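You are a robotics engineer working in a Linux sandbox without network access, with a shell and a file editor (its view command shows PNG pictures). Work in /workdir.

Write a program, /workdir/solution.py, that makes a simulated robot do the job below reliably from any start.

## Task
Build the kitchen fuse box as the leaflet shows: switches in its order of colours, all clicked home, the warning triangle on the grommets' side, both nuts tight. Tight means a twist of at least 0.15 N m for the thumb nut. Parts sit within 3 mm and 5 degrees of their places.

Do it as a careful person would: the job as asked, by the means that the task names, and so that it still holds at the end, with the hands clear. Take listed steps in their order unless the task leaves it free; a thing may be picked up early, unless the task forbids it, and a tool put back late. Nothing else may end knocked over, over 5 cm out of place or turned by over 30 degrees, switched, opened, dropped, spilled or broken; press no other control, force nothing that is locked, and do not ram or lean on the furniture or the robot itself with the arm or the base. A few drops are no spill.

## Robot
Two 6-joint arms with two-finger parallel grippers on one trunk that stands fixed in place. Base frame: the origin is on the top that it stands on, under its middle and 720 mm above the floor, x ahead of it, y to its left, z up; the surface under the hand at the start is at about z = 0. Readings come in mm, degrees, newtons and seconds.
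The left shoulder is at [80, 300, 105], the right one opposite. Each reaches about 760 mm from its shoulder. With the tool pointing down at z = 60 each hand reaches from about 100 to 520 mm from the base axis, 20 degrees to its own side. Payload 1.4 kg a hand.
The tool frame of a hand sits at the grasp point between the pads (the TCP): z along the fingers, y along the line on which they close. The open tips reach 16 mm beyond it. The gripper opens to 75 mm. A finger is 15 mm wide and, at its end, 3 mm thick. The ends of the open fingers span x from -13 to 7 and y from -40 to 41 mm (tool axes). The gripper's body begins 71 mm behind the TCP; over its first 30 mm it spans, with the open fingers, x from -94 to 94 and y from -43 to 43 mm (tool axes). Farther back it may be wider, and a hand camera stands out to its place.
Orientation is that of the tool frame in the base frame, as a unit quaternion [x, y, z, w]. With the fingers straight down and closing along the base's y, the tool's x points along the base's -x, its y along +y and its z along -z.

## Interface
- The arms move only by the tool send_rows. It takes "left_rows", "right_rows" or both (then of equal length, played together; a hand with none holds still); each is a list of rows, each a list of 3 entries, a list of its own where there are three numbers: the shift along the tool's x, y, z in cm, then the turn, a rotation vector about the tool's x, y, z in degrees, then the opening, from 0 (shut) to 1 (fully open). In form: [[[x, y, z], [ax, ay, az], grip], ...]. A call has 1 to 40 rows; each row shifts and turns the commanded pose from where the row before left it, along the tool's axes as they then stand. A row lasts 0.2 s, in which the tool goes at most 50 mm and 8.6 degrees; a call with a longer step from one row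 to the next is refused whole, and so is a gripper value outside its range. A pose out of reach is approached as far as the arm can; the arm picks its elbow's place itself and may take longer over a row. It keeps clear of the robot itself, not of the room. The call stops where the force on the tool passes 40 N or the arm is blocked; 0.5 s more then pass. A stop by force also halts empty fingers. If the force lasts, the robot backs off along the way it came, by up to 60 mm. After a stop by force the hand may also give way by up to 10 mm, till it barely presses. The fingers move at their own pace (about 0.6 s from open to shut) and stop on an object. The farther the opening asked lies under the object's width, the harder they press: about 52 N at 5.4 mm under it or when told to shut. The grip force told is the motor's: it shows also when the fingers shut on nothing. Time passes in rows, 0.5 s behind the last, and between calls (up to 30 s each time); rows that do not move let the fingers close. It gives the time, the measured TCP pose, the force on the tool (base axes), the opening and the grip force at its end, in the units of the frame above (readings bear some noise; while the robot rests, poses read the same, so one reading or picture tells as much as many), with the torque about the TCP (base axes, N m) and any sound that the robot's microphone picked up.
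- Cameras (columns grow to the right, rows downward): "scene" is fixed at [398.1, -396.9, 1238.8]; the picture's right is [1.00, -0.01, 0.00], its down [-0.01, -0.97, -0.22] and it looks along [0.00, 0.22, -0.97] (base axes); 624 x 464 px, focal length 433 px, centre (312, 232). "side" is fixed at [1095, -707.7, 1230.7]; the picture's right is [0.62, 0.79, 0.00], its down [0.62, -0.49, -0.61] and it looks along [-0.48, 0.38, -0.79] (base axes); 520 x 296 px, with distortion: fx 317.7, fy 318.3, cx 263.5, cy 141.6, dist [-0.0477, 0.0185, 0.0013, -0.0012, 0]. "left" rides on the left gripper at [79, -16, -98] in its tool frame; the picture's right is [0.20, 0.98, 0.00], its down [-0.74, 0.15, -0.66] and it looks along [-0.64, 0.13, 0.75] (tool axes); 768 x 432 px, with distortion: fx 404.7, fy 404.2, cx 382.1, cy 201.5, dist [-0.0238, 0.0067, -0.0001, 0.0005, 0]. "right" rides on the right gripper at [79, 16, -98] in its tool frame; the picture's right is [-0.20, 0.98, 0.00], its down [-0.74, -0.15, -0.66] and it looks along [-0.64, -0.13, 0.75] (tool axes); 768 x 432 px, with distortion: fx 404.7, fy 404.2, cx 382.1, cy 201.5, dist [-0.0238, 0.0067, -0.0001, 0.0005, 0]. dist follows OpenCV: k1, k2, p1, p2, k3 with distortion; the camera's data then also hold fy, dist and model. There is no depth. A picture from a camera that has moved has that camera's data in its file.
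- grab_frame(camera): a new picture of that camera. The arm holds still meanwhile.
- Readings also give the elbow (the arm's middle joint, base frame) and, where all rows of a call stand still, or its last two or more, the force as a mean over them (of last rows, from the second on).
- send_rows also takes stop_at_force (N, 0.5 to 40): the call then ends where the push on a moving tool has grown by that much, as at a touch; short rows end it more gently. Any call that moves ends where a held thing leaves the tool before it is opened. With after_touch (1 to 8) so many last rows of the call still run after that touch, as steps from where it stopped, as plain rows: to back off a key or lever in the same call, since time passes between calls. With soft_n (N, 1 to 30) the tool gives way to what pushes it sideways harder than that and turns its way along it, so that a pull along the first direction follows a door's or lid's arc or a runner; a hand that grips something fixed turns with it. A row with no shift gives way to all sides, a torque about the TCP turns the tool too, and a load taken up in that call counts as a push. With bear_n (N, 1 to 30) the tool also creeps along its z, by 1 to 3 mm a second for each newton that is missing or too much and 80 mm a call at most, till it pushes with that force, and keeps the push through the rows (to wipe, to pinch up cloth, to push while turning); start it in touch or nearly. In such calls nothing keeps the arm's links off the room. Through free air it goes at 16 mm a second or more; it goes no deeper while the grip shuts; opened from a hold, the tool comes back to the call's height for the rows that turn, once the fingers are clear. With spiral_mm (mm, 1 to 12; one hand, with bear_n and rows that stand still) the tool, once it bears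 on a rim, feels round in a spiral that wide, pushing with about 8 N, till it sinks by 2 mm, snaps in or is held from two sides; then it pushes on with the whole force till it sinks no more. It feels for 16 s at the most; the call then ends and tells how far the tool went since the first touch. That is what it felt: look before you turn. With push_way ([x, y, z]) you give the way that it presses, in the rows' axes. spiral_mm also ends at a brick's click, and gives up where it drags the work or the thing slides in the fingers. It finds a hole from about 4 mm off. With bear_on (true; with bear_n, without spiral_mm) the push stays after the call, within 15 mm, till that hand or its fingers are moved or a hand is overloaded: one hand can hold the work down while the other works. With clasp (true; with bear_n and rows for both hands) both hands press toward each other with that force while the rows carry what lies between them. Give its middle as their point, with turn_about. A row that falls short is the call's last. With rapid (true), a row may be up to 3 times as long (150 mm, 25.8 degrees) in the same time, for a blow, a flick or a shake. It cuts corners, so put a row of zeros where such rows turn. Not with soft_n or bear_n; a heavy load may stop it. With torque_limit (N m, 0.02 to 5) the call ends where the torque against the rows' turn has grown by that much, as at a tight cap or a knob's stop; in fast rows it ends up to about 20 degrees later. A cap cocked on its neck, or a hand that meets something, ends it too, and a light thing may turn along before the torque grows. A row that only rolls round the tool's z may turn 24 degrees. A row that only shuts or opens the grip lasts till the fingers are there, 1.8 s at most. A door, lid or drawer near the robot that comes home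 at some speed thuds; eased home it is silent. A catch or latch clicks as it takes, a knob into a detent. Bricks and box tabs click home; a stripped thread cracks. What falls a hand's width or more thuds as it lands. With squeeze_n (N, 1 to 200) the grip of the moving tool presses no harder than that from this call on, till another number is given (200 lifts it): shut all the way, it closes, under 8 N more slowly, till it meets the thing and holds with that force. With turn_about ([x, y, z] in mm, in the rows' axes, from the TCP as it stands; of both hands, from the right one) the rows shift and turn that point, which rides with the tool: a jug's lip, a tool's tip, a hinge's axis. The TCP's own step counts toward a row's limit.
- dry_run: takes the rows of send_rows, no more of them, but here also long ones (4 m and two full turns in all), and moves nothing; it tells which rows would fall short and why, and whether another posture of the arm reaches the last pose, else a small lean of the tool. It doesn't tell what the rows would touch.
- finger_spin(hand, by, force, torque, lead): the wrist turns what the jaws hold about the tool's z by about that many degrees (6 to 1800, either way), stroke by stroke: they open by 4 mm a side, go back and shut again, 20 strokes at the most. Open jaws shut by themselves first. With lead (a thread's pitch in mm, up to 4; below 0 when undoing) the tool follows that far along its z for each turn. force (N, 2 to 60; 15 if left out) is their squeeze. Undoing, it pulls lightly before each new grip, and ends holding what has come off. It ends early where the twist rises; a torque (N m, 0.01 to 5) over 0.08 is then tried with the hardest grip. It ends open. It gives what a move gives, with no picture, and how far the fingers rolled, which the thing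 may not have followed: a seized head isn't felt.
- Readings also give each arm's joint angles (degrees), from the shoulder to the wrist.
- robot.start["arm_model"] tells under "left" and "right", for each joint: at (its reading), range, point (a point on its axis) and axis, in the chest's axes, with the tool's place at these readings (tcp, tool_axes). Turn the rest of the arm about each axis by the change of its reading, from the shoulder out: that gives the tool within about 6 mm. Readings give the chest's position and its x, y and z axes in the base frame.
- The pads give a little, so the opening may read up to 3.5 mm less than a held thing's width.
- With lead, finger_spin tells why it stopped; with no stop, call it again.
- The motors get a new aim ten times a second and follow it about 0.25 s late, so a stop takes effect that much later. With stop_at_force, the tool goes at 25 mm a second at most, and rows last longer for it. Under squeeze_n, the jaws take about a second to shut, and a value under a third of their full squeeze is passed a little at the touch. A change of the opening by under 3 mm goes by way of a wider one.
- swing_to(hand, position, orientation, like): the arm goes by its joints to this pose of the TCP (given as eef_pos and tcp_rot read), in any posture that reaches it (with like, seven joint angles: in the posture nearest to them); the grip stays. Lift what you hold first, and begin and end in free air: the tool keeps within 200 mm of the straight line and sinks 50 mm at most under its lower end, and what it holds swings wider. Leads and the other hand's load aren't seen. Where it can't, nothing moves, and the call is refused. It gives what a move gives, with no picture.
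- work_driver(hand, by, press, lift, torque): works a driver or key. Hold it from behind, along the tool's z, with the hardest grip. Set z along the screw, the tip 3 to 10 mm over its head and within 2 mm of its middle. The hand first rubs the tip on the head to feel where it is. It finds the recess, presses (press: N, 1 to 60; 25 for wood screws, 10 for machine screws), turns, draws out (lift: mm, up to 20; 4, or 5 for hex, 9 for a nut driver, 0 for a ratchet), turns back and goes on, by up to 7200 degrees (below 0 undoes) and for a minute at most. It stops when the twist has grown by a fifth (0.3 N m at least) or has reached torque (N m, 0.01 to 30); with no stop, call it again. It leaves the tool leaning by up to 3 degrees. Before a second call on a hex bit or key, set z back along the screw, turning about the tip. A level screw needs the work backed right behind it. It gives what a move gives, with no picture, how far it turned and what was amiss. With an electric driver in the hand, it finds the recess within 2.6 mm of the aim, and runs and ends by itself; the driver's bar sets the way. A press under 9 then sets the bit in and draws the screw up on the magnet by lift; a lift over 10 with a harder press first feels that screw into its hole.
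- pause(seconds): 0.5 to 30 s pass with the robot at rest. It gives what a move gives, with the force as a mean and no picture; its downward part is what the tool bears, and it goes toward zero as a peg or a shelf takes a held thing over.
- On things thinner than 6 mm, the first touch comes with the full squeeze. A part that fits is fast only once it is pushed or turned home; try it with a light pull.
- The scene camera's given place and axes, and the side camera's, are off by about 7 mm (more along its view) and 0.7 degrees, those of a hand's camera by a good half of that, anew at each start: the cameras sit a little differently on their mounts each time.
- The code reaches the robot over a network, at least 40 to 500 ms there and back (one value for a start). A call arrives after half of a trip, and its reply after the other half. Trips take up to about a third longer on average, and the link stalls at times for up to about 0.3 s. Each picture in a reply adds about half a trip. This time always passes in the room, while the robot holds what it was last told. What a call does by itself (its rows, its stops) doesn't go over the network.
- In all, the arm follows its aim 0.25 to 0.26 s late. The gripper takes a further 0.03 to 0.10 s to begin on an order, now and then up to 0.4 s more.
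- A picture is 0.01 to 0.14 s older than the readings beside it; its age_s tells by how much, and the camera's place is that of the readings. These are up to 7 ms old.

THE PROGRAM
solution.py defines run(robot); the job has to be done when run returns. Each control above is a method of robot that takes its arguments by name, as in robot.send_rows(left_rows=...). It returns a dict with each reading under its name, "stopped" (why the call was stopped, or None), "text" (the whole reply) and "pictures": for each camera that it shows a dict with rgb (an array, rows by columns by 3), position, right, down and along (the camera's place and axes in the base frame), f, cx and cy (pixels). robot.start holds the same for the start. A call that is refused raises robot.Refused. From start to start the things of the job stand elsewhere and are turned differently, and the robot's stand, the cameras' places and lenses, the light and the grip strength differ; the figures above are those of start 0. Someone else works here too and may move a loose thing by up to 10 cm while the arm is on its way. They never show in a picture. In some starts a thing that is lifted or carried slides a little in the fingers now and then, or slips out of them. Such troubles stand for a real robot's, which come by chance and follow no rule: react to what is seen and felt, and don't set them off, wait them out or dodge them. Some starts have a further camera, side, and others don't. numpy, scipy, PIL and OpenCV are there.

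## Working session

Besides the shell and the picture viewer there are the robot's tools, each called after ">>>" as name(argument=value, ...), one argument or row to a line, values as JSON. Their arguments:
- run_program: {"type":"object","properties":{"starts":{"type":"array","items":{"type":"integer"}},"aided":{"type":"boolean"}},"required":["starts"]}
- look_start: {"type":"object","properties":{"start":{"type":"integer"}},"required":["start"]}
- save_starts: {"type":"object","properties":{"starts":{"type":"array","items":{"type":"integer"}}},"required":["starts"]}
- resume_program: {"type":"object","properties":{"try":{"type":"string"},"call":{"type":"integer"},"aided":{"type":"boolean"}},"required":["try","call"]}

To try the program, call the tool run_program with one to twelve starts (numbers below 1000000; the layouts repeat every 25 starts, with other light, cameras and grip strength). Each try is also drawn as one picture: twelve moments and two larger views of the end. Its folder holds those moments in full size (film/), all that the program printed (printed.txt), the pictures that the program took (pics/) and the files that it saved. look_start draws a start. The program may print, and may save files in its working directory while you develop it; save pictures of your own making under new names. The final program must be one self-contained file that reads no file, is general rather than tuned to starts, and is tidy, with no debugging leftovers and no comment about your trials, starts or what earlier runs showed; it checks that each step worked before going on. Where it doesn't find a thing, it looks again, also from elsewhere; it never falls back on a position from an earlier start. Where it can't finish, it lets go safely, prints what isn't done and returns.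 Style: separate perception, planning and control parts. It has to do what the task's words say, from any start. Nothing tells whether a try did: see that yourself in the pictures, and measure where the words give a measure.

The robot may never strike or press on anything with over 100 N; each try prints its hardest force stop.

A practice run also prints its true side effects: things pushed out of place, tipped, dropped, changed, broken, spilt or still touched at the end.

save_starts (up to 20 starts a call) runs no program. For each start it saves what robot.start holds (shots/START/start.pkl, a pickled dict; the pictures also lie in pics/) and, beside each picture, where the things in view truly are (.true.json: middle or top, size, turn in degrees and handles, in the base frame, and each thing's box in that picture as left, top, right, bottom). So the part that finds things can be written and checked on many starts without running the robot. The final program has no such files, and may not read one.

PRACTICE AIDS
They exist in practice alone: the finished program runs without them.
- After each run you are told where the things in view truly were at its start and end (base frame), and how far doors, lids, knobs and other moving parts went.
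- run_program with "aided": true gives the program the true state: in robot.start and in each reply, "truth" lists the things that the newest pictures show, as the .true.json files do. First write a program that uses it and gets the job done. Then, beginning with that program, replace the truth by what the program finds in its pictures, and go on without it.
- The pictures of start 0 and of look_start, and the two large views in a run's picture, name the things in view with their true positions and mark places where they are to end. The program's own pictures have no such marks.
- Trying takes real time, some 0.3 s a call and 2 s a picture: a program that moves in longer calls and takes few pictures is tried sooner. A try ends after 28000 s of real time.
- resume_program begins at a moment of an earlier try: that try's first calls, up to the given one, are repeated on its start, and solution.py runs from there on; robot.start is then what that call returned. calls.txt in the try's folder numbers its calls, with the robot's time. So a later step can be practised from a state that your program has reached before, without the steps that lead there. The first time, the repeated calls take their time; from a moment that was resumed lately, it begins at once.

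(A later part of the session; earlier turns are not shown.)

View /workdir/runs/032_start5/film.png

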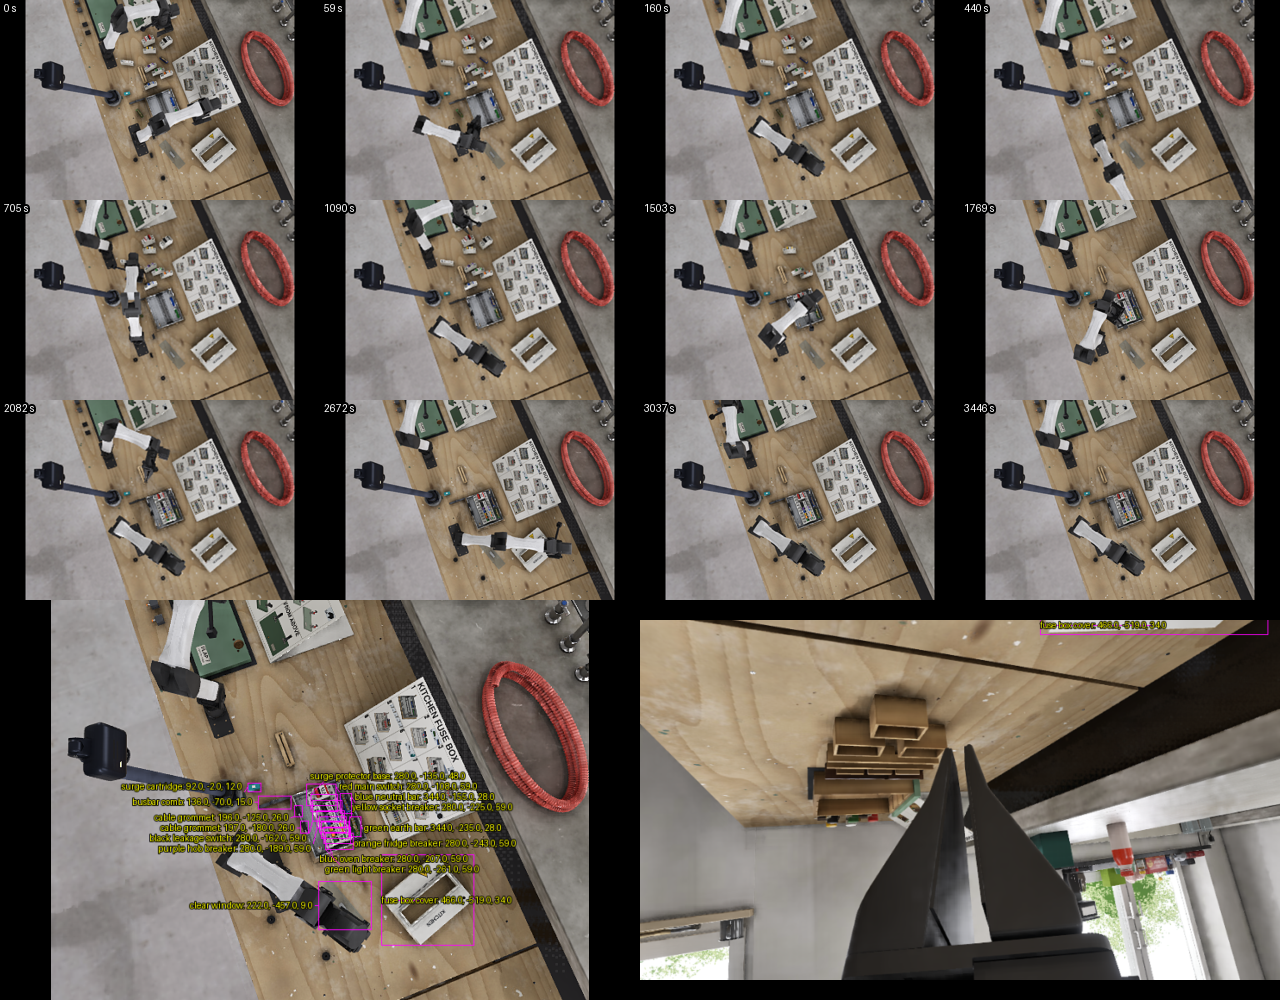

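```bash
cd /workdir; show(){ echo "=========== $1 $2"; sed -n "$2p" runs/032_start$1/trace.txt | grep -v "fit box" | cut -c1-175; }; show 41 120,175;  grep -n "red main" runs/032_start28/trace.txt | cut -c1-170 | tail -12
```

```text
=========== 41 120,175
    [159 t=523] fit busbar comb edges 0.26 of 322, colours 0.67 [-0.48 -0.19  0.44  0.01  0.28  0.02] BAD est-true [-2.7  1.3 -0.4] yaw -0.0 tilt 90
    [162 t=533] fit cable grommet edges 0.46 of 81, colours 0.85 [-0.44  0.07  0.54 -0.15  0.13 -0.12]  est-true [-1.4  1.4  0.2] yaw -0.5 tilt 0
    settled 0.49 [162 t=533] off  F [0.2, -0.3, 0.7] w 26.0 
    settled 0.64 [163 t=537] off  F [0.5, 0.9, -0.9] w 26.0 
  [164 t=538] width 11.9
  [164 t=538] insert
    [168 t=550] fit cable grommet edges 0.67 of 49, colours 0.88 [-0.62 -0.28  0.33 -0.32  0.29 -0.27]  est-true [-1.6  1.3  0.6] yaw -0.2 tilt 1
    [170 t=553] fit cable grommet edges 0.71 of 49, colours 0.88 [-0.04 -0.09 -0.44  0.04 -0.47  0.04]  est-true [-1.6  0.7  0.3] yaw 0.3 tilt 0
    settled 0.86 [170 t=553] off [-0.3   0.06 24.78 -0.07 -0.6   0.23] F [-0.4, -0.8, -0.4] w 11.9 
    push 4 [172 t=560] off [-0.43 -0.35 -0.54 -0.07  0.13  0.11] F [-1.7, -0.7, 2.4] w 11.9 
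    push 8 [173 t=562] off [-1.12 -0.26 -1.19 -0.06  0.36  0.11] F [-0.4, 0.3, 7.2] w 11.9 
    [175 t=563] fit cable grommet edges 0.70 of 41, colours 0.92 [-0.07  0.06 -0.26  0.46  0.25 -0.14]  est-true [-2.   1.   0.6] yaw 0.1 tilt 0
  [177 t=567] SEATED cable grommet False [ 0.33 -0.07  0.1   0.5   0.18 -0.01]
    [180 t=572] fit cable grommet edges 0.85 of 64, colours 0.93 [-0.39  0.05  0.1   0.17  0.41  0.78]  est-true [-2.   1.3  0.6] yaw 0.9 tilt 0
  [180 t=572] MISS cable grommet False True [-0.03 -0.03  0.09  0.67  0.58  0.78]
[180 t=572] === seat 4 red main switch wall 1564 robot 348
  [180 t=572] take red main switch [506. 600.  40.] left slant 22 width 45 play 0.0 at [ 6.81  0.   78.66]
    [183 t=583] fit red main switch edges 0.50 of 380, colours 0.79 [ 0.28 -0.19 -0.44 -0.3   0.05 -0.18]  est-true [-3.1  1.  -1.3] yaw -0.4 tilt 0
    [186 t=595] fit red main switch edges 0.65 of 237, colours 0.80 [ 0.29 -0.74 -0.47  0.08 -0.18  0.16]  est-true [-3.6  1.3 -1.3] yaw -0.2 tilt 0
    settled 0.68 [186 t=595] off  F [0.5, 0.1, -0.3] w 58.2 
    settled 0.87 [190 t=606] off  F [-0.8, -0.9, -0.3] w 58.2 
  [191 t=608] width 44.4
  [191 t=608] insert
    [195 t=622] fit red main switch edges 0.57 of 321, colours 0.78 [-5.57  0.33  0.09  0.05  4.51 -0.31]  est-true [-1.8  4.  -1.2] yaw 0.1 tilt 2
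    [197 t=627] fit red main switch edges 0.52 of 321, colours 0.74 [-0.01  0.1   0.11  0.07  0.01 -0.08]  est-true [-2.2  4.3 -0.3] yaw -0.1 tilt 5
    settled 1.07 [207 t=644] off [ 0.54 -0.41  8.46  0.14 -0.1   0.05] F [-0.1, -0.2, -2.2] w 44.4 
    push 4 [209 t=648] off [ 1.62  1.18  0.6   0.04 -0.31 -0.04] F [1.7, -1.8, 4.0] w 44.4 
    push 8 [210 t=650] off [ 2.56  1.25 -0.12  0.02 -0.5   0.06] F [1.5, -1.2, 6.8] w 44.4 
    push 12 [211 t=652] off [ 2.68  1.23 -0.64  0.02 -0.62  0.14] F [0.5, -1.2, 11.9] w 44.4 
    push 16 [212 t=654] off [ 2.6   1.1  -1.25 -0.03 -0.62  0.17] F [0.8, -2.1, 16.6] w 44.4 
    [214 t=655] fit red main switch edges 0.53 of 298, colours 0.73 [ 0.    0.02 -0.    0.02 -0.02  0.03]  est-true [-2.4  3.3 -0.5] yaw 0.1 tilt 4
  [216 t=660] SEATED red main switch False [ 0.1   0.81  1.2  -0.04 -0.03 -0.01]
    [219 t=665] fit red main switch edges 0.61 of 378, colours 0.83 [ 1.78 -0.72 -0.83  0.19  2.04  0.55]  est-true [-2.2  2.2 -0. ] yaw 0.6 tilt 0
  [219 t=665] MISS red main switch False True [1.79 0.05 0.66 0.16 2.01 0.54]
  [219 t=665] press left
    [223 t=677] fit red main switch edges 0.52 of 168, colours 0.85 [ 0.38 -0.13  0.01 -0.03 -0.2  -0.17]  est-true [-2.2  2.  -0.3] yaw 0.4 tilt 0
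    settled 0.84 [224 t=679] off  F [-0.4, 0.2, 0.0] w 0.1 
    push 4 [226 t=684] off  F [1.4, 0.1, 4.2] w 0.1 
    push 8 [227 t=685] off  F [2.0, -0.4, 8.4] w 0.1 
    push 12 [228 t=687] off  F [2.2, 0.8, 13.6] w 0.1 
    push 17 [229 t=689] off  F [1.8, 0.7, 17.1] w 0.1 
    push 23 [230 t=690] off  F [0.7, 0.0, 21.1] w 0.1 
    [235 t=702] fit red main switch edges 0.57 of 392, colours 0.84 [ 0.63 -0.23 -0.6  -0.34 -0.42 -0.3 ]  est-true [-2.2  1.8 -0.7] yaw 0.1 tilt 0
    [238 t=712] fit red main switch edges 0.63 of 368, colours 0.89 [ 0.26  0.23  0.02  0.27 -0.41 -0.09]  est-true [-2.2  1.7 -0.6] yaw 0.1 tilt 0
  [238 t=712] MISS red main switch False True [ 3.05  0.01  0.07  0.03  1.01 -0.02]
Trying again, as the red main switch sits badly.
  [239 t=714] take red main switch [328. 290.  58.] left slant 0 width 45 play 0.0 at [-0.   0.  74.5]
    [242 t=722] fit red main switch edges 0.57 of 393, colours 0.82 [ 0.19 -0.22 -0.51 -0.46  0.1  -0.14]  est-true [-2.1  1.5 -1.1] yaw -0.1 tilt 0
    [245 t=728] fit red main switch edges 0.66 of 291, colours 0.86 [ 1.47  0.52  0.1   0.62 -1.06 -0.19]  est-true [-1.4  0.5 -1. ] yaw 0.0 tilt 0
    settled 0.97 [245 t=728] off  F [0.6, 0.3, 0.0] w 57.5 
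    settled 0.89 [249 t=738] off  F [-0.5, -1.0, -0.5] w 57.5 
  [250 t=740] width 44.6
  [250 t=740] insert
    [254 t=745] fit red main switch edges 0.63 of 293, colours 0.85 [-0.55  0.9   0.21  0.55  0.6   0.04]  est-true [-1.8  0.7 -0.6] yaw 0.3 tilt 1
    [256 t=750] fit red main switch edges 0.56 of 273, colours 0.84 [ 0.66  0.04  0.09  0.04 -0.68  0.07]  est-true [-0.9  0.9 -0.8] yaw 0.1 tilt 1
    settled 0.87 [263 t=762] off [ 0.44 -0.01  8.78  0.08 -0.41 -0.27] F [1.1, -0.2, -1.4] w 44.6 
3:  [32 t=78] survey 36 ['blue neutral bar', 'green earth bar', 'cable grommet', 'red main switch', 'surge protector base']
15:    [39 t=123] ADD red main switch [473. 634.  40.] [0. 0. 1.] 1.18  est-true [ 3.5 -7.4 -1.2] yaw -1.3 tilt 0
63:  PART red main switch [469. 634.  40.] 1.18 True est-true [-0.7 -7.4 -1.4] yaw -1.1 tilt 0
225:[371 t=990] === seat 4 red main switch wall 2165 robot 635
226:  [374 t=1003] take red main switch [466. 634.  40.] left slant 33 width 45 play 0.0 at [-6.26  0.   72.64]
227:    [377 t=1009] fit red main switch edges 0.48 of 377, colours 0.87 [-0.3  -0.14  0.07 -0.18  0.15  0.12]  est-true [-4.  -7.4 -1.4] yaw -0.9 tilt 0
228:    [380 t=1018] fit red main switch edges 0.70 of 264, colours 0.94 [-0.43  0.18 -0.12  0.07  0.2   0.01]  est-true [-4.2 -7.4 -1.4] yaw -0.9 tilt 0
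233:    [389 t=1043] fit red main switch edges 0.70 of 247, colours 0.95 [-0.4   0.56  0.35  0.2   0.15  0.14]  est-true [-7.4 -7.8  2.3] yaw -0.6 tilt 1
234:    [391 t=1047] fit red main switch edges 0.70 of 247, colours 0.94 [-0.02  0.04 -0.    0.01  0.04  0.03]  est-true [-7.9 -7.2  2. ] yaw -0.4 tilt 1
237:  [399 t=1061] SEATED red main switch True [ 1.07 -0.17  0.11 -0.35 -0.44  0.14]
238:    [402 t=1068] fit red main switch edges 0.61 of 404, colours 0.87 [-0.02  0.2  -0.54  0.51  0.98 -0.06]  est-true [-7.3 -7.4  1.5] yaw -0.3 tilt 0
239:  [402 t=1068] MISS red main switch True True [-0.04  0.16 -0.4   0.16  0.54  0.07]
```

```bash
cd /workdir; show(){ echo "=========== $1 $2"; sed -n "$2p" runs/032_start$1/trace.txt | grep -v "fit box" | cut -c1-175; }; grep -n "=== seat" runs/032_start41/trace.txt | head -3; show 41 80,112; show 20 196,262
```

```text
63:[77 t=314] === seat 0 blue neutral bar wall 1095 robot 186
80:[104 t=388] === seat 1 green earth bar wall 1239 robot 230
100:[130 t=450] === seat 2 cable grommet wall 1347 robot 269
=========== 41 80,112
[104 t=388] === seat 1 green earth bar wall 1239 robot 230
  [104 t=388] take green earth bar [148. 416.  11.] left slant 11 width 14 play 0.0 at [-2.19  0.   23.29]
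    [107 t=398] fit green earth bar edges 0.65 of 275, colours 0.85 [ 0.27 -0.4  -0.59 -0.04  0.05  0.02]  est-true [-2.6  1.7 -0.5] yaw 0.3 tilt 0
    [110 t=405] fit green earth bar edges 0.68 of 259, colours 0.87 [-1.4  -0.21 -1.31  0.04  0.06 -0.19]  est-true [-1.2  1.7 -0.6] yaw 0.1 tilt 0
    settled 0.31 [110 t=405] off  F [-0.2, 1.0, 0.4] w 27.2 snap
    settled 0.54 [112 t=411] off  F [-0.2, -0.4, -0.3] w 27.2 snap
  [113 t=412] width 13.0
  [113 t=412] insert
    [117 t=425] fit green earth bar edges 0.62 of 186, colours 0.86 [ 0.36 -0.36 -0.09 -0.33  0.16 -0.24]  est-true [-1.9  2.5 -0.7] yaw -0.2 tilt 1
    [119 t=429] fit green earth bar edges 0.63 of 188, colours 0.86 [-0.01 -0.09 -0.06 -0.24 -0.   -0.1 ]  est-true [-1.6  2.4 -0.1] yaw -0.0 tilt 0
    settled 0.72 [119 t=429] off [-0.36 -0.01  9.24 -0.42  0.05 -0.09] F [0.8, 0.0, -0.8] w 13.0 snap
    push 4 [121 t=435] off [-0.61 -0.17  0.95 -0.13  0.2   0.03] F [1.6, -0.5, 2.7] w 13.0 
    push 8 [122 t=436] off [-1.65 -0.47 -0.21 -0.19  0.44  0.08] F [1.4, 0.2, 8.1] w 13.0 
    push 12 [123 t=438] off [-1.42 -1.01 -0.95 -0.28  0.55 -0.01] F [0.8, 0.6, 12.8] w 13.0 
    [124] send_rows {} None snap ["left joints allow a turn about the tool's z of: [230.0, -10.0]", 'heard: snap']
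    push 16 [124 t=440] off [-1.77 -1.45 -1.23 -0.38  0.67 -0.02] F [1.3, -0.4, 16.7] w 13.0 snap
    [125] send_rows {} None pop ["left joints allow a turn about the tool's z of: [230.0, -10.0]", 'heard: pop']
  [127 t=445] SEATED green earth bar True [ 0.12 -0.46  1.05 -0.09  0.11  0.04]
    [130 t=450] fit green earth bar edges 0.57 of 266, colours 0.87 [-0.44 -0.6   1.23 -2.5   0.14  0.39]  est-true [-1.7  2.5 -1.7] yaw 0.5 tilt 0
  [130 t=450] MISS green earth bar True True [-0.54 -0.46  0.63 -2.59  0.25  0.42]
[130 t=450] === seat 2 cable grommet wall 1347 robot 269
  [130 t=450] take cable grommet [113. -78.  10.] left slant 0 width 12.9 play 0.0 at [-0.   0.  24.5]
    [133 t=458] fit cable grommet edges 0.66 of 65, colours 0.84 [-0.13 -0.64  1.15  0.11  0.01 -0.59]  est-true [-0.2  0.6 -0.2] yaw 0.4 tilt 0
    [136 t=468] fit cable grommet edges 0.53 of 138, colours 0.86 [ 1.34 -0.65 -0.01  0.02  0.07  0.06]  est-true [ 0.6  1.7 -0.1] yaw 0.5 tilt 0
    settled 0.59 [137 t=472] off  F [-0.8, 1.6, -1.2] w 25.8 snappop
    settled 1.03 [139 t=476] off  F [-0.4, 2.2, 0.0] w 25.8 snappop
  [140 t=478] width 12.0
  [140 t=478] insert
    [144 t=491] fit cable grommet edges 0.75 of 95, colours 0.86 [-0.91  0.25 -0.18  0.21 -0.11 -0.17]  est-true [-2.7  1.1 -0.4] yaw 0.1 tilt 0
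    [146 t=494] fit cable grommet edges 0.74 of 95, colours 0.86 [-0.08  0.    0.04  0.03  0.25 -0.04]  est-true [-1.8  1.7 -0.3] yaw 0.1 tilt 0
    settled 0.82 [146 t=494] off [ 0.41 -0.19 24.19 -0.07  0.28  0.05] F [-0.1, -0.9, -0.1] w 12.0 snappop
    push 4 [148 t=501] off [ 0.47  0.31 -0.08  0.05 -0.22  0.01] F [0.6, -1.0, 1.0] w 12.0 
    push 8 [149 t=503] off [ 0.73 -0.36 -0.71 -0.1  -0.24 -0.05] F [1.5, -0.8, 8.1] w 12.0 
=========== 20 196,262
    settled 0.75 [308 t=958] off  F [0.2, 0.2, 0.6] w 58.8 snap
    settled 0.30 [309 t=962] off  F [-0.8, 0.7, -0.8] w 58.8 snap
  [310 t=964] width 44.1
  [310 t=964] set down at [240. -40.   0.] [0. 0. 1.]
    [314 t=979] fit surge protector base edges 0.71 of 197, colours 0.93 [ 3.63 -0.21 -1.93 -0.01 -3.09 -0.11]  est-true [-1.7 -6.6  0.8] yaw 0.1 tilt 4
    settled 0.59 [315 t=982] off  F [3.7, -4.4, 0.5] w 44.2 snap
    push 3 [317 t=986] off  F [0.6, 1.6, 0.8] w 44.2 snap
  [322 t=998] take surge protector base [239. -39.  28.] right slant 33 width 45.4 play 0.0 at [ 8.76 -0.   66.44]
    [325 t=1004] fit surge protector base edges 0.67 of 235, colours 0.92 [-0.61 -0.3   0.3   0.01  0.03  0.01]  est-true [-1.3 -6.2 -0.5] yaw -0.1 tilt 0
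    [328 t=1014] fit surge protector base edges 0.77 of 217, colours 0.98 [-1.05  0.51  1.01 -0.06  0.04  0.31]  est-true [ 0.1 -6.7 -0.1] yaw 0.1 tilt 0
    settled 0.27 [329 t=1017] off  F [-0.7, 0.4, -0.9] w 58.2 
    settled 0.98 [332 t=1022] off  F [-0.7, -0.3, -0.1] w 58.2 
  [333 t=1024] width 43.7
  [333 t=1024] insert
    [337 t=1034] fit surge protector base edges 0.68 of 200, colours 0.96 [-0.19  0.4   0.86  0.04 -0.18 -0.06]  est-true [-1.1 -5.9  1.5] yaw -0.3 tilt 1
    [339 t=1038] fit surge protector base edges 0.66 of 202, colours 0.96 [ 0.1   0.03  0.    0.02 -0.18  0.05]  est-true [-1.9 -5.7  0.6] yaw -0.4 tilt 0
    settled 0.87 [342 t=1044] off [-0.4   0.37  9.05 -0.61 -0.12 -0.2 ] F [-1.5, -4.2, -2.3] w 43.7 
    push 4 [344 t=1048] off [ 2.3  -0.79 -1.1  -0.25 -0.56 -0.06] F [-1.4, -2.4, 1.4] w 43.7 
    push 8 [345 t=1050] off [ 3.68  0.25 -2.04 -0.19 -0.75 -0.13] F [2.5, 4.2, 8.0] w 43.7 
    push 12 [346 t=1052] off [ 4.6  -0.   -2.92 -0.27 -0.92 -0.15] F [2.8, 4.9, 13.3] w 43.7 
    push 16 [347 t=1053] off [ 6.31 -1.14 -4.58 -0.37 -1.36 -0.13] F [2.3, 2.8, 18.1] w 43.7 
    [349 t=1055] fit surge protector base edges 0.65 of 194, colours 0.96 [-0.05  0.01  0.01  0.    0.03  0.01]  est-true [-0.8 -5.3  0.5] yaw -0.3 tilt 0
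  [351 t=1059] SEATED surge protector base False [ 2.07  0.46 -0.14 -0.09 -0.33 -0.09]
    [354 t=1068] fit surge protector base edges 0.62 of 271, colours 0.91 [ 1.   -0.47 -0.15  0.18  0.03 -0.28]  est-true [-1.3 -6.3  0.3] yaw -0.6 tilt 0
    [357 t=1074] fit surge protector base edges 0.64 of 269, colours 0.92 [ 0.07 -0.02  0.16 -0.15 -0.03  0.06]  est-true [-1.3 -6.3  0.5] yaw -0.6 tilt 0
  [357 t=1074] MISS surge protector base False True [ 3.04 -0.03 -0.12 -0.04 -0.34 -0.32]
Trying again, as the surge protector base sits badly.
  [357 t=1074] take surge protector base [279. 206.  48.] right slant 33 width 45.4 play 0.0 at [ 8.76 -0.   66.44]
    [360 t=1081] fit surge protector base edges 0.66 of 243, colours 0.94 [-0.16 -0.01 -0.45  0.25  0.07 -0.08]  est-true [-1.4 -6.2  0.1] yaw -0.6 tilt 0
    [363 t=1090] fit surge protector base edges 0.69 of 211, colours 0.96 [-1.13  0.38  0.21 -0.27  0.11  0.04]  est-true [-1.  -5.2  0.5] yaw -0.5 tilt 0
    settled 0.51 [364 t=1095] off  F [-0.1, 0.8, 0.1] w 58.1 
    settled 0.99 [367 t=1100] off  F [0.7, 1.3, 0.2] w 58.1 
  [368 t=1102] width 43.8
  [368 t=1102] insert
    [372 t=1107] fit surge protector base edges 0.68 of 201, colours 0.97 [-0.14 -0.02  0.55 -0.32 -0.18  0.07]  est-true [-1.  -5.9  0.7] yaw -0.3 tilt 1
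    [374 t=1111] fit surge protector base edges 0.65 of 202, colours 0.97 [ 0.02 -0.01 -0.02 -0.04 -0.06  0.1 ]  est-true [-0.6 -5.4  0.4] yaw -0.2 tilt 0
    settled 1.03 [378 t=1118] off [ 0.26  0.51  7.97 -0.49  0.07  0.22] F [3.1, 4.5, 0.2] w 43.8 
    push 4 [380 t=1122] off [ 2.73 -0.6  -0.64 -0.36 -0.35 -0.03] F [0.8, 2.2, 3.5] w 43.8 
    push 8 [381 t=1124] off [ 3.86  0.67 -2.04 -0.31 -0.56 -0.12] F [-1.0, -1.1, 5.6] w 43.8 
    push 12 [382 t=1126] off [ 4.4  -0.62 -2.92 -0.27 -0.72 -0.03] F [2.7, 4.9, 14.3] w 43.8 
    push 16 [383 t=1127] off [ 6.87 -1.27 -4.77 -0.48 -1.19 -0.08] F [-1.1, -2.0, 13.1] w 43.8 
    [385 t=1129] fit surge protector base edges 0.65 of 196, colours 0.97 [-0.04  0.03  0.02  0.01  0.06  0.11]  est-true [-0.5 -5.6  0.2] yaw -0.2 tilt 0
  [387 t=1134] SEATED surge protector base False [ 2.24  0.44 -0.09 -0.24 -0.04  0.  ]
    [390 t=1141] fit surge protector base edges 0.67 of 262, colours 0.89 [ 0.75 -0.15 -0.23  0.34 -0.39 -0.06]  est-true [-0.8 -6.1  0. ] yaw -0.3 tilt 0
    [393 t=1148] fit surge protector base edges 0.62 of 275, colours 0.92 [ 0.02 -0.55 -0.7  -0.13 -0.08  0.01]  est-true [-1.  -6.3  0.2] yaw -0.3 tilt 0
  [393 t=1148] MISS surge protector base False True [ 3.14  0.04 -0.05 -0.02 -0.48 -0.04]
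Trying again, as the surge protector base sits badly.
  [393 t=1148] take surge protector base [279. 206.  48.] right slant 33 width 45.4 play 0.0 at [ 8.76 -0.   66.44]
    [396 t=1154] fit surge protector base edges 0.59 of 262, colours 0.92 [ 1.25  2.8   2.73  2.63 -0.3  -0.76]  est-true [ 0.  -7.1  2.5] yaw -1.0 tilt 0
    [399 t=1164] fit surge protector base edges 0.67 of 205, colours 0.97 [ 0.6  -2.38 -2.19 -2.6  -2.13  0.57]  est-true [-1.  -6.8  0.3] yaw -0.4 tilt 0
    settled 0.76 [400 t=1168] off  F [-0.7, -2.5, -0.5] w 57.9 
    settled 0.28 [405 t=1176] off  F [3.0, 8.1, 4.1] w 57.9 
  [406 t=1177] width 43.8
  [406 t=1177] insert
    [410 t=1184] fit surge protector base edges 0.66 of 200, colours 0.96 [-0.59  0.11  0.41 -0.11 -0.18  0.05]  est-true [-0.6 -6.5  0.9] yaw -0.0 tilt 2
    [412 t=1188] fit surge protector base edges 0.67 of 203, colours 0.98 [-2.41 -0.07  0.07 -0.12  2.62  0.27]  est-true [-1.3 -4.6  0. ] yaw -0.2 tilt 2
    settled 1.64 [422 t=1203] off [ 0.15  0.45  8.35 -1.15  0.81 -0.21] F [-3.4, -6.2, -2.9] w 43.8 
    push 4 [424 t=1208] off [ 1.07  1.2  -0.09  0.16 -0.12 -0.24] F [2.3, 4.1, 4.8] w 43.8 
    [425] send_rows {} None snap ["right joints allow a turn about the tool's z of: [140.0, -90.0]", 'heard: snap']
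    push 8 [425 t=1209] off [ 1.49  1.02 -2.04  0.21 -0.28 -0.15] F [3.9, 7.3, 9.4] w 43.8 snap
  [428 t=1214] SEATED surge protector base True [-0.29  0.86  0.06  0.27  0.12 -0.15]
    [431 t=1221] fit surge protector base edges 0.58 of 234, colours 0.92 [ 0.15  0.63 -0.39 -0.2  -0.54 -0.11]  est-true [-0.8 -6.1 -0.1] yaw -0.5 tilt 0
  [431 t=1221] MISS surge protector base True True [ 0.16  0.55 -0.21  0.07 -0.42 -0.26]
[431 t=1221] === seat 6 black leakage switch wall 2751 robot 727
  [433 t=1233] take black leakage switch [422. 531.  40.] left slant 11 width 45 play 0.0 at [ 2.19 -0.   74.29]
    [436 t=1239] fit black leakage switch edges 0.88 of 361, colours 0.89 [ 0.92 -0.3   0.12 -0.    0.01  0.13]  est-true [-0.1 -7.8 -1. ] yaw 0.2 tilt 0
    [439 t=1248] fit black leakage switch edges 0.85 of 290, colours 0.95 [-0.55 -0.28 -0.71 -0.05 -0.08 -0.  ]  est-true [ 0.6 -7.2 -1.1] yaw 0.1 tilt 0
```

```bash
cd /workdir; grep -h -o "heard: [a-z, ]*" runs/0{29,30,32}_start*/trace.txt | sort | uniq -c; grep -n -B2 -A1 "heard: pop\|heard: .*crack" runs/0{29,30,32}_start*/trace.txt | cut -c1-170; grep -h "MISS" runs/032_start*/trace.txt | grep -v "grommet\|comb\|cover\|nut" | grep -c "False True"; grep -n "thud\|heard: [a-z]*," runs/032_start*/trace.txt | cut -c1-200 | grep heard
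```

```text
      6 heard: pop
    387 heard: snap
runs/029_start6/trace.txt-104-    [146] send_rows {} None snap ["right joints allow a turn about the tool's z of: [10.0, -230.0]", 'heard: snap']
runs/029_start6/trace.txt-105-    push 16 [146 t=398] off [ 1.23 -1.09 -1.14 -0.36 -0.4   0.02] F [0.9, -1.7, 15.7] w 13.1 snap
runs/029_start6/trace.txt:106:    [147] send_rows {} None pop ["right joints allow a turn about the tool's z of: [10.0, -230.0]", 'heard: pop']
runs/029_start6/trace.txt-107-  [149 t=403] SEATED green earth bar True [ 1.07 -0.2   0.48 -0.15 -0.03 -0.16]
--
runs/030_start23/trace.txt-601-    [1064] send_rows {} None snap ["right joints allow a turn about the tool's z of: [10.0, -230.0]", 'heard: snap']
runs/030_start23/trace.txt-602-    push 8 [1064 t=2831] off [ 0.92  0.37  2.55 -0.02 -0.27 -0.5 ] F [-1.4, 0.9, 2.8] w 11.0 snap
runs/030_start23/trace.txt:603:    [1065] send_rows {} None pop ["right joints allow a turn about the tool's z of: [10.0, -230.0]", 'heard: pop']
runs/030_start23/trace.txt-604-    [1066] send_rows {'squeeze_n': 200} None snap ["right joints allow a turn about the tool's z of: [10.0, -230.0]", 'heard: snap']
--
runs/030_start24/trace.txt-91-    [180] send_rows {} None snap ["left joints allow a turn about the tool's z of: [80.0, -160.0]", 'heard: snap']
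runs/030_start24/trace.txt-92-    push 8 [180 t=595] off [ 1.05 -0.58 -1.01 -0.17 -0.18 -0.24] F [1.9, -2.0, 8.0] w 12.7 snap
runs/030_start24/trace.txt:93:    [181] send_rows {} None pop ["left joints allow a turn about the tool's z of: [80.0, -160.0]", 'heard: pop']
runs/030_start24/trace.txt-94-  [183 t=600] SEATED blue neutral bar True [ 1.3  -0.1   0.11 -0.05 -0.32 -0.12]
--
runs/032_start28/trace.txt-468-    settled 91.97 [843 t=2180] off [46.65  2.09 59.78 -0.73 -2.97 -2.44] F [2.5, -16.5, 16.1] w 54.1 
runs/032_start28/trace.txt-469-    push 4 [845 t=2191] off [49.14  3.53 60.16 -1.47 -5.22 -1.85] F [-3.5, -20.5, 6.4] w 54.1 
runs/032_start28/trace.txt:470:    [846] send_rows {} None pop ["right joints allow a turn about the tool's z of: [140.0, -90.0]", 'heard: pop']
runs/032_start28/trace.txt-471-    push 8 [846 t=2194] off [ 68.18  -2.93  29.53  -3.49 -11.75  -2.47] F [-1.8, -15.2, 5.4] w 54.1 pop
--
runs/032_start38/trace.txt-88-    [132] send_rows {} None snap ["right joints allow a turn about the tool's z of: [0.0, -240.0]", 'heard: snap']
runs/032_start38/trace.txt-89-    push 12 [132 t=503] off [ 1.65 -1.28 -3.21 -0.51 -0.31 -0.11] F [0.8, 0.8, 9.9] w 13.3 snap
runs/032_start38/trace.txt:90:    [133] send_rows {} None pop ["right joints allow a turn about the tool's z of: [0.0, -240.0]", 'heard: pop']
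runs/032_start38/trace.txt-91-    [134] send_rows {'squeeze_n': 200} None snap ["right joints allow a turn about the tool's z of: [0.0, -240.0]", 'heard: snap']
--
runs/032_start41/trace.txt-94-    [124] send_rows {} None snap ["left joints allow a turn about the tool's z of: [230.0, -10.0]", 'heard: snap']
runs/032_start41/trace.txt-95-    push 16 [124 t=440] off [-1.77 -1.45 -1.23 -0.38  0.67 -0.02] F [1.3, -0.4, 16.7] w 13.0 snap
runs/032_start41/trace.txt:96:    [125] send_rows {} None pop ["left joints allow a turn about the tool's z of: [230.0, -10.0]", 'heard: pop']
runs/032_start41/trace.txt-97-  [127 t=445] SEATED green earth bar True [ 0.12 -0.46  1.05 -0.09  0.11  0.04]
29
```

```bash
cd /workdir; show(){ echo "=========== $1 $2"; sed -n "$2p" runs/032_start$1/trace.txt | grep -v "fit box" | cut -c1-175; }; show 41 280,304; show 33 183,190; show 33 270,277; show 33 316,323; show 28 322,329; show 15 180,192
```

```text
=========== 41 280,304
    [435] send_rows {} None snap ["left joints allow a turn about the tool's z of: [70.0, -170.0]", 'heard: snap']
    push 8 [435 t=1182] off [ 2.45  0.38 -1.61 -0.19 -0.56  0.18] F [-0.4, -0.2, 7.4] w 44.2 snap
  [438 t=1187] SEATED orange breaker True [ 0.69  0.07 -0.22 -0.14 -0.07  0.05]
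    [441 t=1194] fit orange breaker edges 0.48 of 262, colours 0.82 [ 0.18  0.09 -0.15  0.27 -0.15 -0.07]  est-true [-0.7  1.1 -1.2] yaw 0.3 tilt 0
  [441 t=1194] MISS orange breaker True True [ 0.18  0.08 -0.11  0.13 -0.22 -0.02]
[441 t=1194] === seat 11 green breaker wall 2508 robot 735
  [441 t=1194] take green breaker [446. 553.  40.] left slant 11 width 45 play 0.0 at [ 4.69  0.   74.29]
    [444 t=1202] fit green breaker edges 0.56 of 300, colours 0.81 [-0.63 -0.29 -0.4  -0.02 -0.14  0.03]  est-true [-2.3  2.8 -1.4] yaw 0.1 tilt 0
Trying again, as there is no free path.
  [444 t=1202] take green breaker [446. 553.  40.] left slant 11 width 45 play 0.0 at [ 4.69  0.   79.29]
    [447 t=1213] fit green breaker edges 0.70 of 263, colours 0.91 [ 1.1   0.2  -0.23  0.01 -0.03  0.21]  est-true [-2.2  1.5 -1.4] yaw 0.3 tilt 0
Trying again, as there is no free path.
  [447 t=1213] take green breaker [446. 553.  40.] left slant 11 width 45 play 0.0 at [ 2.19  0.   74.29]
    [450 t=1220] fit green breaker edges 0.58 of 330, colours 0.83 [-0.01  0.24 -0.34  0.13  0.01 -0.24]  est-true [-2.1  1.7 -1.4] yaw 0.1 tilt 0
Trying again, as there is no free path.
  [450 t=1220] take green breaker [446. 553.  40.] left slant 22 width 45 play 0.0 at [ 4.31 -0.   73.66]
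    [453 t=1240] fit green breaker edges 0.71 of 269, colours 0.94 [-1.01 -1.11 -0.34 -0.11  0.16  0.18]  est-true [-2.8  2.2 -1.4] yaw 0.3 tilt 0
    [456 t=1245] fit green breaker edges 0.86 of 203, colours 0.96 [-0.6  -0.09  0.07 -0.11 -0.09 -0.22]  est-true [-2.7  2.9 -1.4] yaw 0.0 tilt 0
    settled 0.24 [457 t=1248] off  F [2.7, 1.4, 0.5] w 57.2 snap
    settled 0.86 [458 t=1251] off  F [-3.8, -0.9, -1.9] w 57.2 snap
  [459 t=1252] width 44.3
  [459 t=1252] set down at [ 240. -120.    0.] [0. 0. 1.]
    [463 t=1266] fit green breaker edges 0.69 of 204, colours 0.94 [ 0.64 -0.4  -0.01 -0.19 -0.07  0.12]  est-true [ 1.7  0.9 -1.9] yaw 0.8 tilt 1
    settled 0.82 [466 t=1271] off  F [-0.6, -1.1, 0.0] w 44.3 snap
    push 3 [468 t=1276] off  F [-1.4, 4.7, -0.2] w 44.3 snap
=========== 33 183,190
    push 4 [326 t=937] off [ 0.01 -0.44  1.06 -0.18 -0.25  0.2 ] F [-1.0, -0.4, 2.4] w 35.3 
    [327] send_rows {} None snap ["left joints allow a turn about the tool's z of: [130.0, -120.0]", 'heard: snap']
    push 8 [327 t=938] off [ 0.26 -0.96 -0.43 -0.39 -0.25  0.23] F [-2.2, -1.8, 5.0] w 35.3 snap
  [330 t=943] SEATED red main switch True [ 0.24  0.19  0.55 -0.11 -0.19  0.22]
Trying again, as there is no free path.
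    [334 t=976] fit red main switch edges 0.62 of 420, colours 0.87 [ 0.24  0.08 -0.11 -0.25 -0.01 -0.2 ]  est-true [-2.5  0.5 -0.4] yaw 0.5 tilt 0
  [334 t=976] MISS red main switch True True [ 0.24  0.07 -0.08 -0.35 -0.21  0.02]
[334 t=976] === seat 5 surge protector base wall 2233 robot 626
=========== 33 270,277
    settled 0.67 [478 t=1352] off  F [-2.5, -2.9, -2.4] w 58.0 snap
    settled 0.85 [480 t=1357] off  F [0.0, 0.4, -1.1] w 58.0 snap
  [481 t=1358] width 44.1
  [481 t=1358] insert
Trying again, as there is no free path.
  [483 t=1361] set down at [290.  40.   0.] [0. 0. 1.]
    [488 t=1393] fit yellow breaker edges 0.80 of 210, colours 0.93 [ 0.01 -0.1   0.02  0.1   0.1   0.3 ]  est-true [-0.9 -0.7 -1. ] yaw 0.4 tilt 0
    settled 0.38 [489 t=1395] off  F [-0.1, -1.5, -1.1] w 44.1 snap
=========== 33 316,323
    settled 0.97 [561 t=1578] off  F [0.7, 2.7, 0.4] w 57.8 snap
    settled 0.84 [563 t=1583] off  F [2.6, 1.6, 0.8] w 57.8 snap
  [564 t=1585] width 44.0
  [564 t=1585] insert
Trying again, as there is no free path.
  [566 t=1588] set down at [190. 480.   0.] [0. 0. 1.]
    [570 t=1608] fit green breaker edges 0.78 of 205, colours 0.91 [-0.46 -0.27  0.34 -0.07  0.14 -0.12]  est-true [-5.  -1.1 -1.4] yaw 0.7 tilt 1
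    settled 0.66 [571 t=1611] off  F [1.0, -1.4, -1.3] w 44.0 snap
=========== 28 322,329
    settled 0.84 [552 t=1454] off  F [0.4, 1.6, -0.8] w 57.2 snap
    settled 0.86 [554 t=1458] off  F [-0.5, 0.6, -2.0] w 57.2 snap
  [555 t=1460] width 44.5
  [555 t=1460] insert
Trying again, as there is no free path.
  [557 t=1463] set down at [140. 480.   0.] [0. 0. 1.]
    [561 t=1483] fit yellow breaker edges 0.73 of 214, colours 0.96 [-0.47 -0.25  0.52 -0.12  0.31  0.2 ]  est-true [-8.2 -6.8  0.4] yaw 0.2 tilt 0
    settled 0.72 [562 t=1486] off  F [0.9, 0.1, -0.7] w 44.5 snap
=========== 15 180,192
    [271 t=990] fit red main switch edges 0.51 of 242, colours 0.89 [ 0.13 -0.15  0.23  0.04 -0.04 -0.33]  est-true [-2.9  0.   1. ] yaw -0.4 tilt 3
    [273 t=994] fit red main switch edges 0.49 of 241, colours 0.86 [-0.03  0.01  0.02 -0.    0.04  0.  ]  est-true [-3.4 -0.4  0.9] yaw -0.2 tilt 1
    settled 2.09 [283 t=1014] off [ 0.61 -1.05  7.86  0.34  0.06  0.41] F [-0.9, 3.4, -2.4] w 35.6 
    push 4 [285 t=1020] off [-0.21 -1.51  3.63  0.17 -0.2   0.  ] F [-2.5, 3.4, 1.3] w 35.6 
    push 8 [286 t=1022] off [-0.4  -1.79  2.85  0.1  -0.06 -0.1 ] F [-2.3, 4.6, 4.3] w 35.6 
    push 12 [287 t=1024] off [-0.73 -2.32  1.98 -0.13 -0.03 -0.09] F [-1.9, 2.5, 9.6] w 35.6 
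    [288] send_rows {} None snap ["left joints allow a turn about the tool's z of: [180.0, -60.0]", 'heard: snap']
    push 16 [288 t=1026] off [-1.5  -1.43 -3.96 -0.48  0.53  0.04] F [-4.6, 8.4, 9.8] w 35.6 snap
  [291 t=1032] SEATED red main switch True [ 0.23  0.87 -1.03  0.12  0.11  0.19]
Trying again, as there is no free path.
    [295 t=1070] fit red main switch edges 0.50 of 424, colours 0.87 [ 0.07  0.28 -0.42 -0.24 -0.59  0.42]  est-true [-3.9 -0.1  1.1] yaw 0.7 tilt 0
  [295 t=1070] MISS red main switch True True [ 0.09  0.26 -0.29 -0.12 -0.48  0.6 ]
[295 t=1070] === seat 5 surge protector base wall 2445 robot 582
```

```bash
cd /workdir; ls; wc -l src/*.py; ls runs | tail -20; nproc; free -g
```

```text
dev
pics
runs
shots
solution.py
src
start0
view
    15 src/00_head.py
   234 src/10_geometry.py
    82 src/15_kinematics.py
   205 src/20_models.py
   210 src/25_kit.py
   302 src/30_views.py
   289 src/35_fitting.py
   194 src/40_world.py
   366 src/42_search.py
   170 src/45_space.py
    37 src/46_looking.py
   269 src/47_transfer.py
   176 src/50_arm.py
   328 src/60_skills.py
   230 src/70_job.py
  3107 total
030_start18
030_start21
030_start22
030_start23
030_start24
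030_start7
030_start9
031_start16
032_start15
032_start20
032_start24
032_start26
032_start28
032_start33
032_start35
032_start37
032_start38
032_start41
032_start44
032_start5
2
               total        used        free      shared  buff/cache   available
Mem:               3           0           3           0           0           3
Swap:              0           0           0
```

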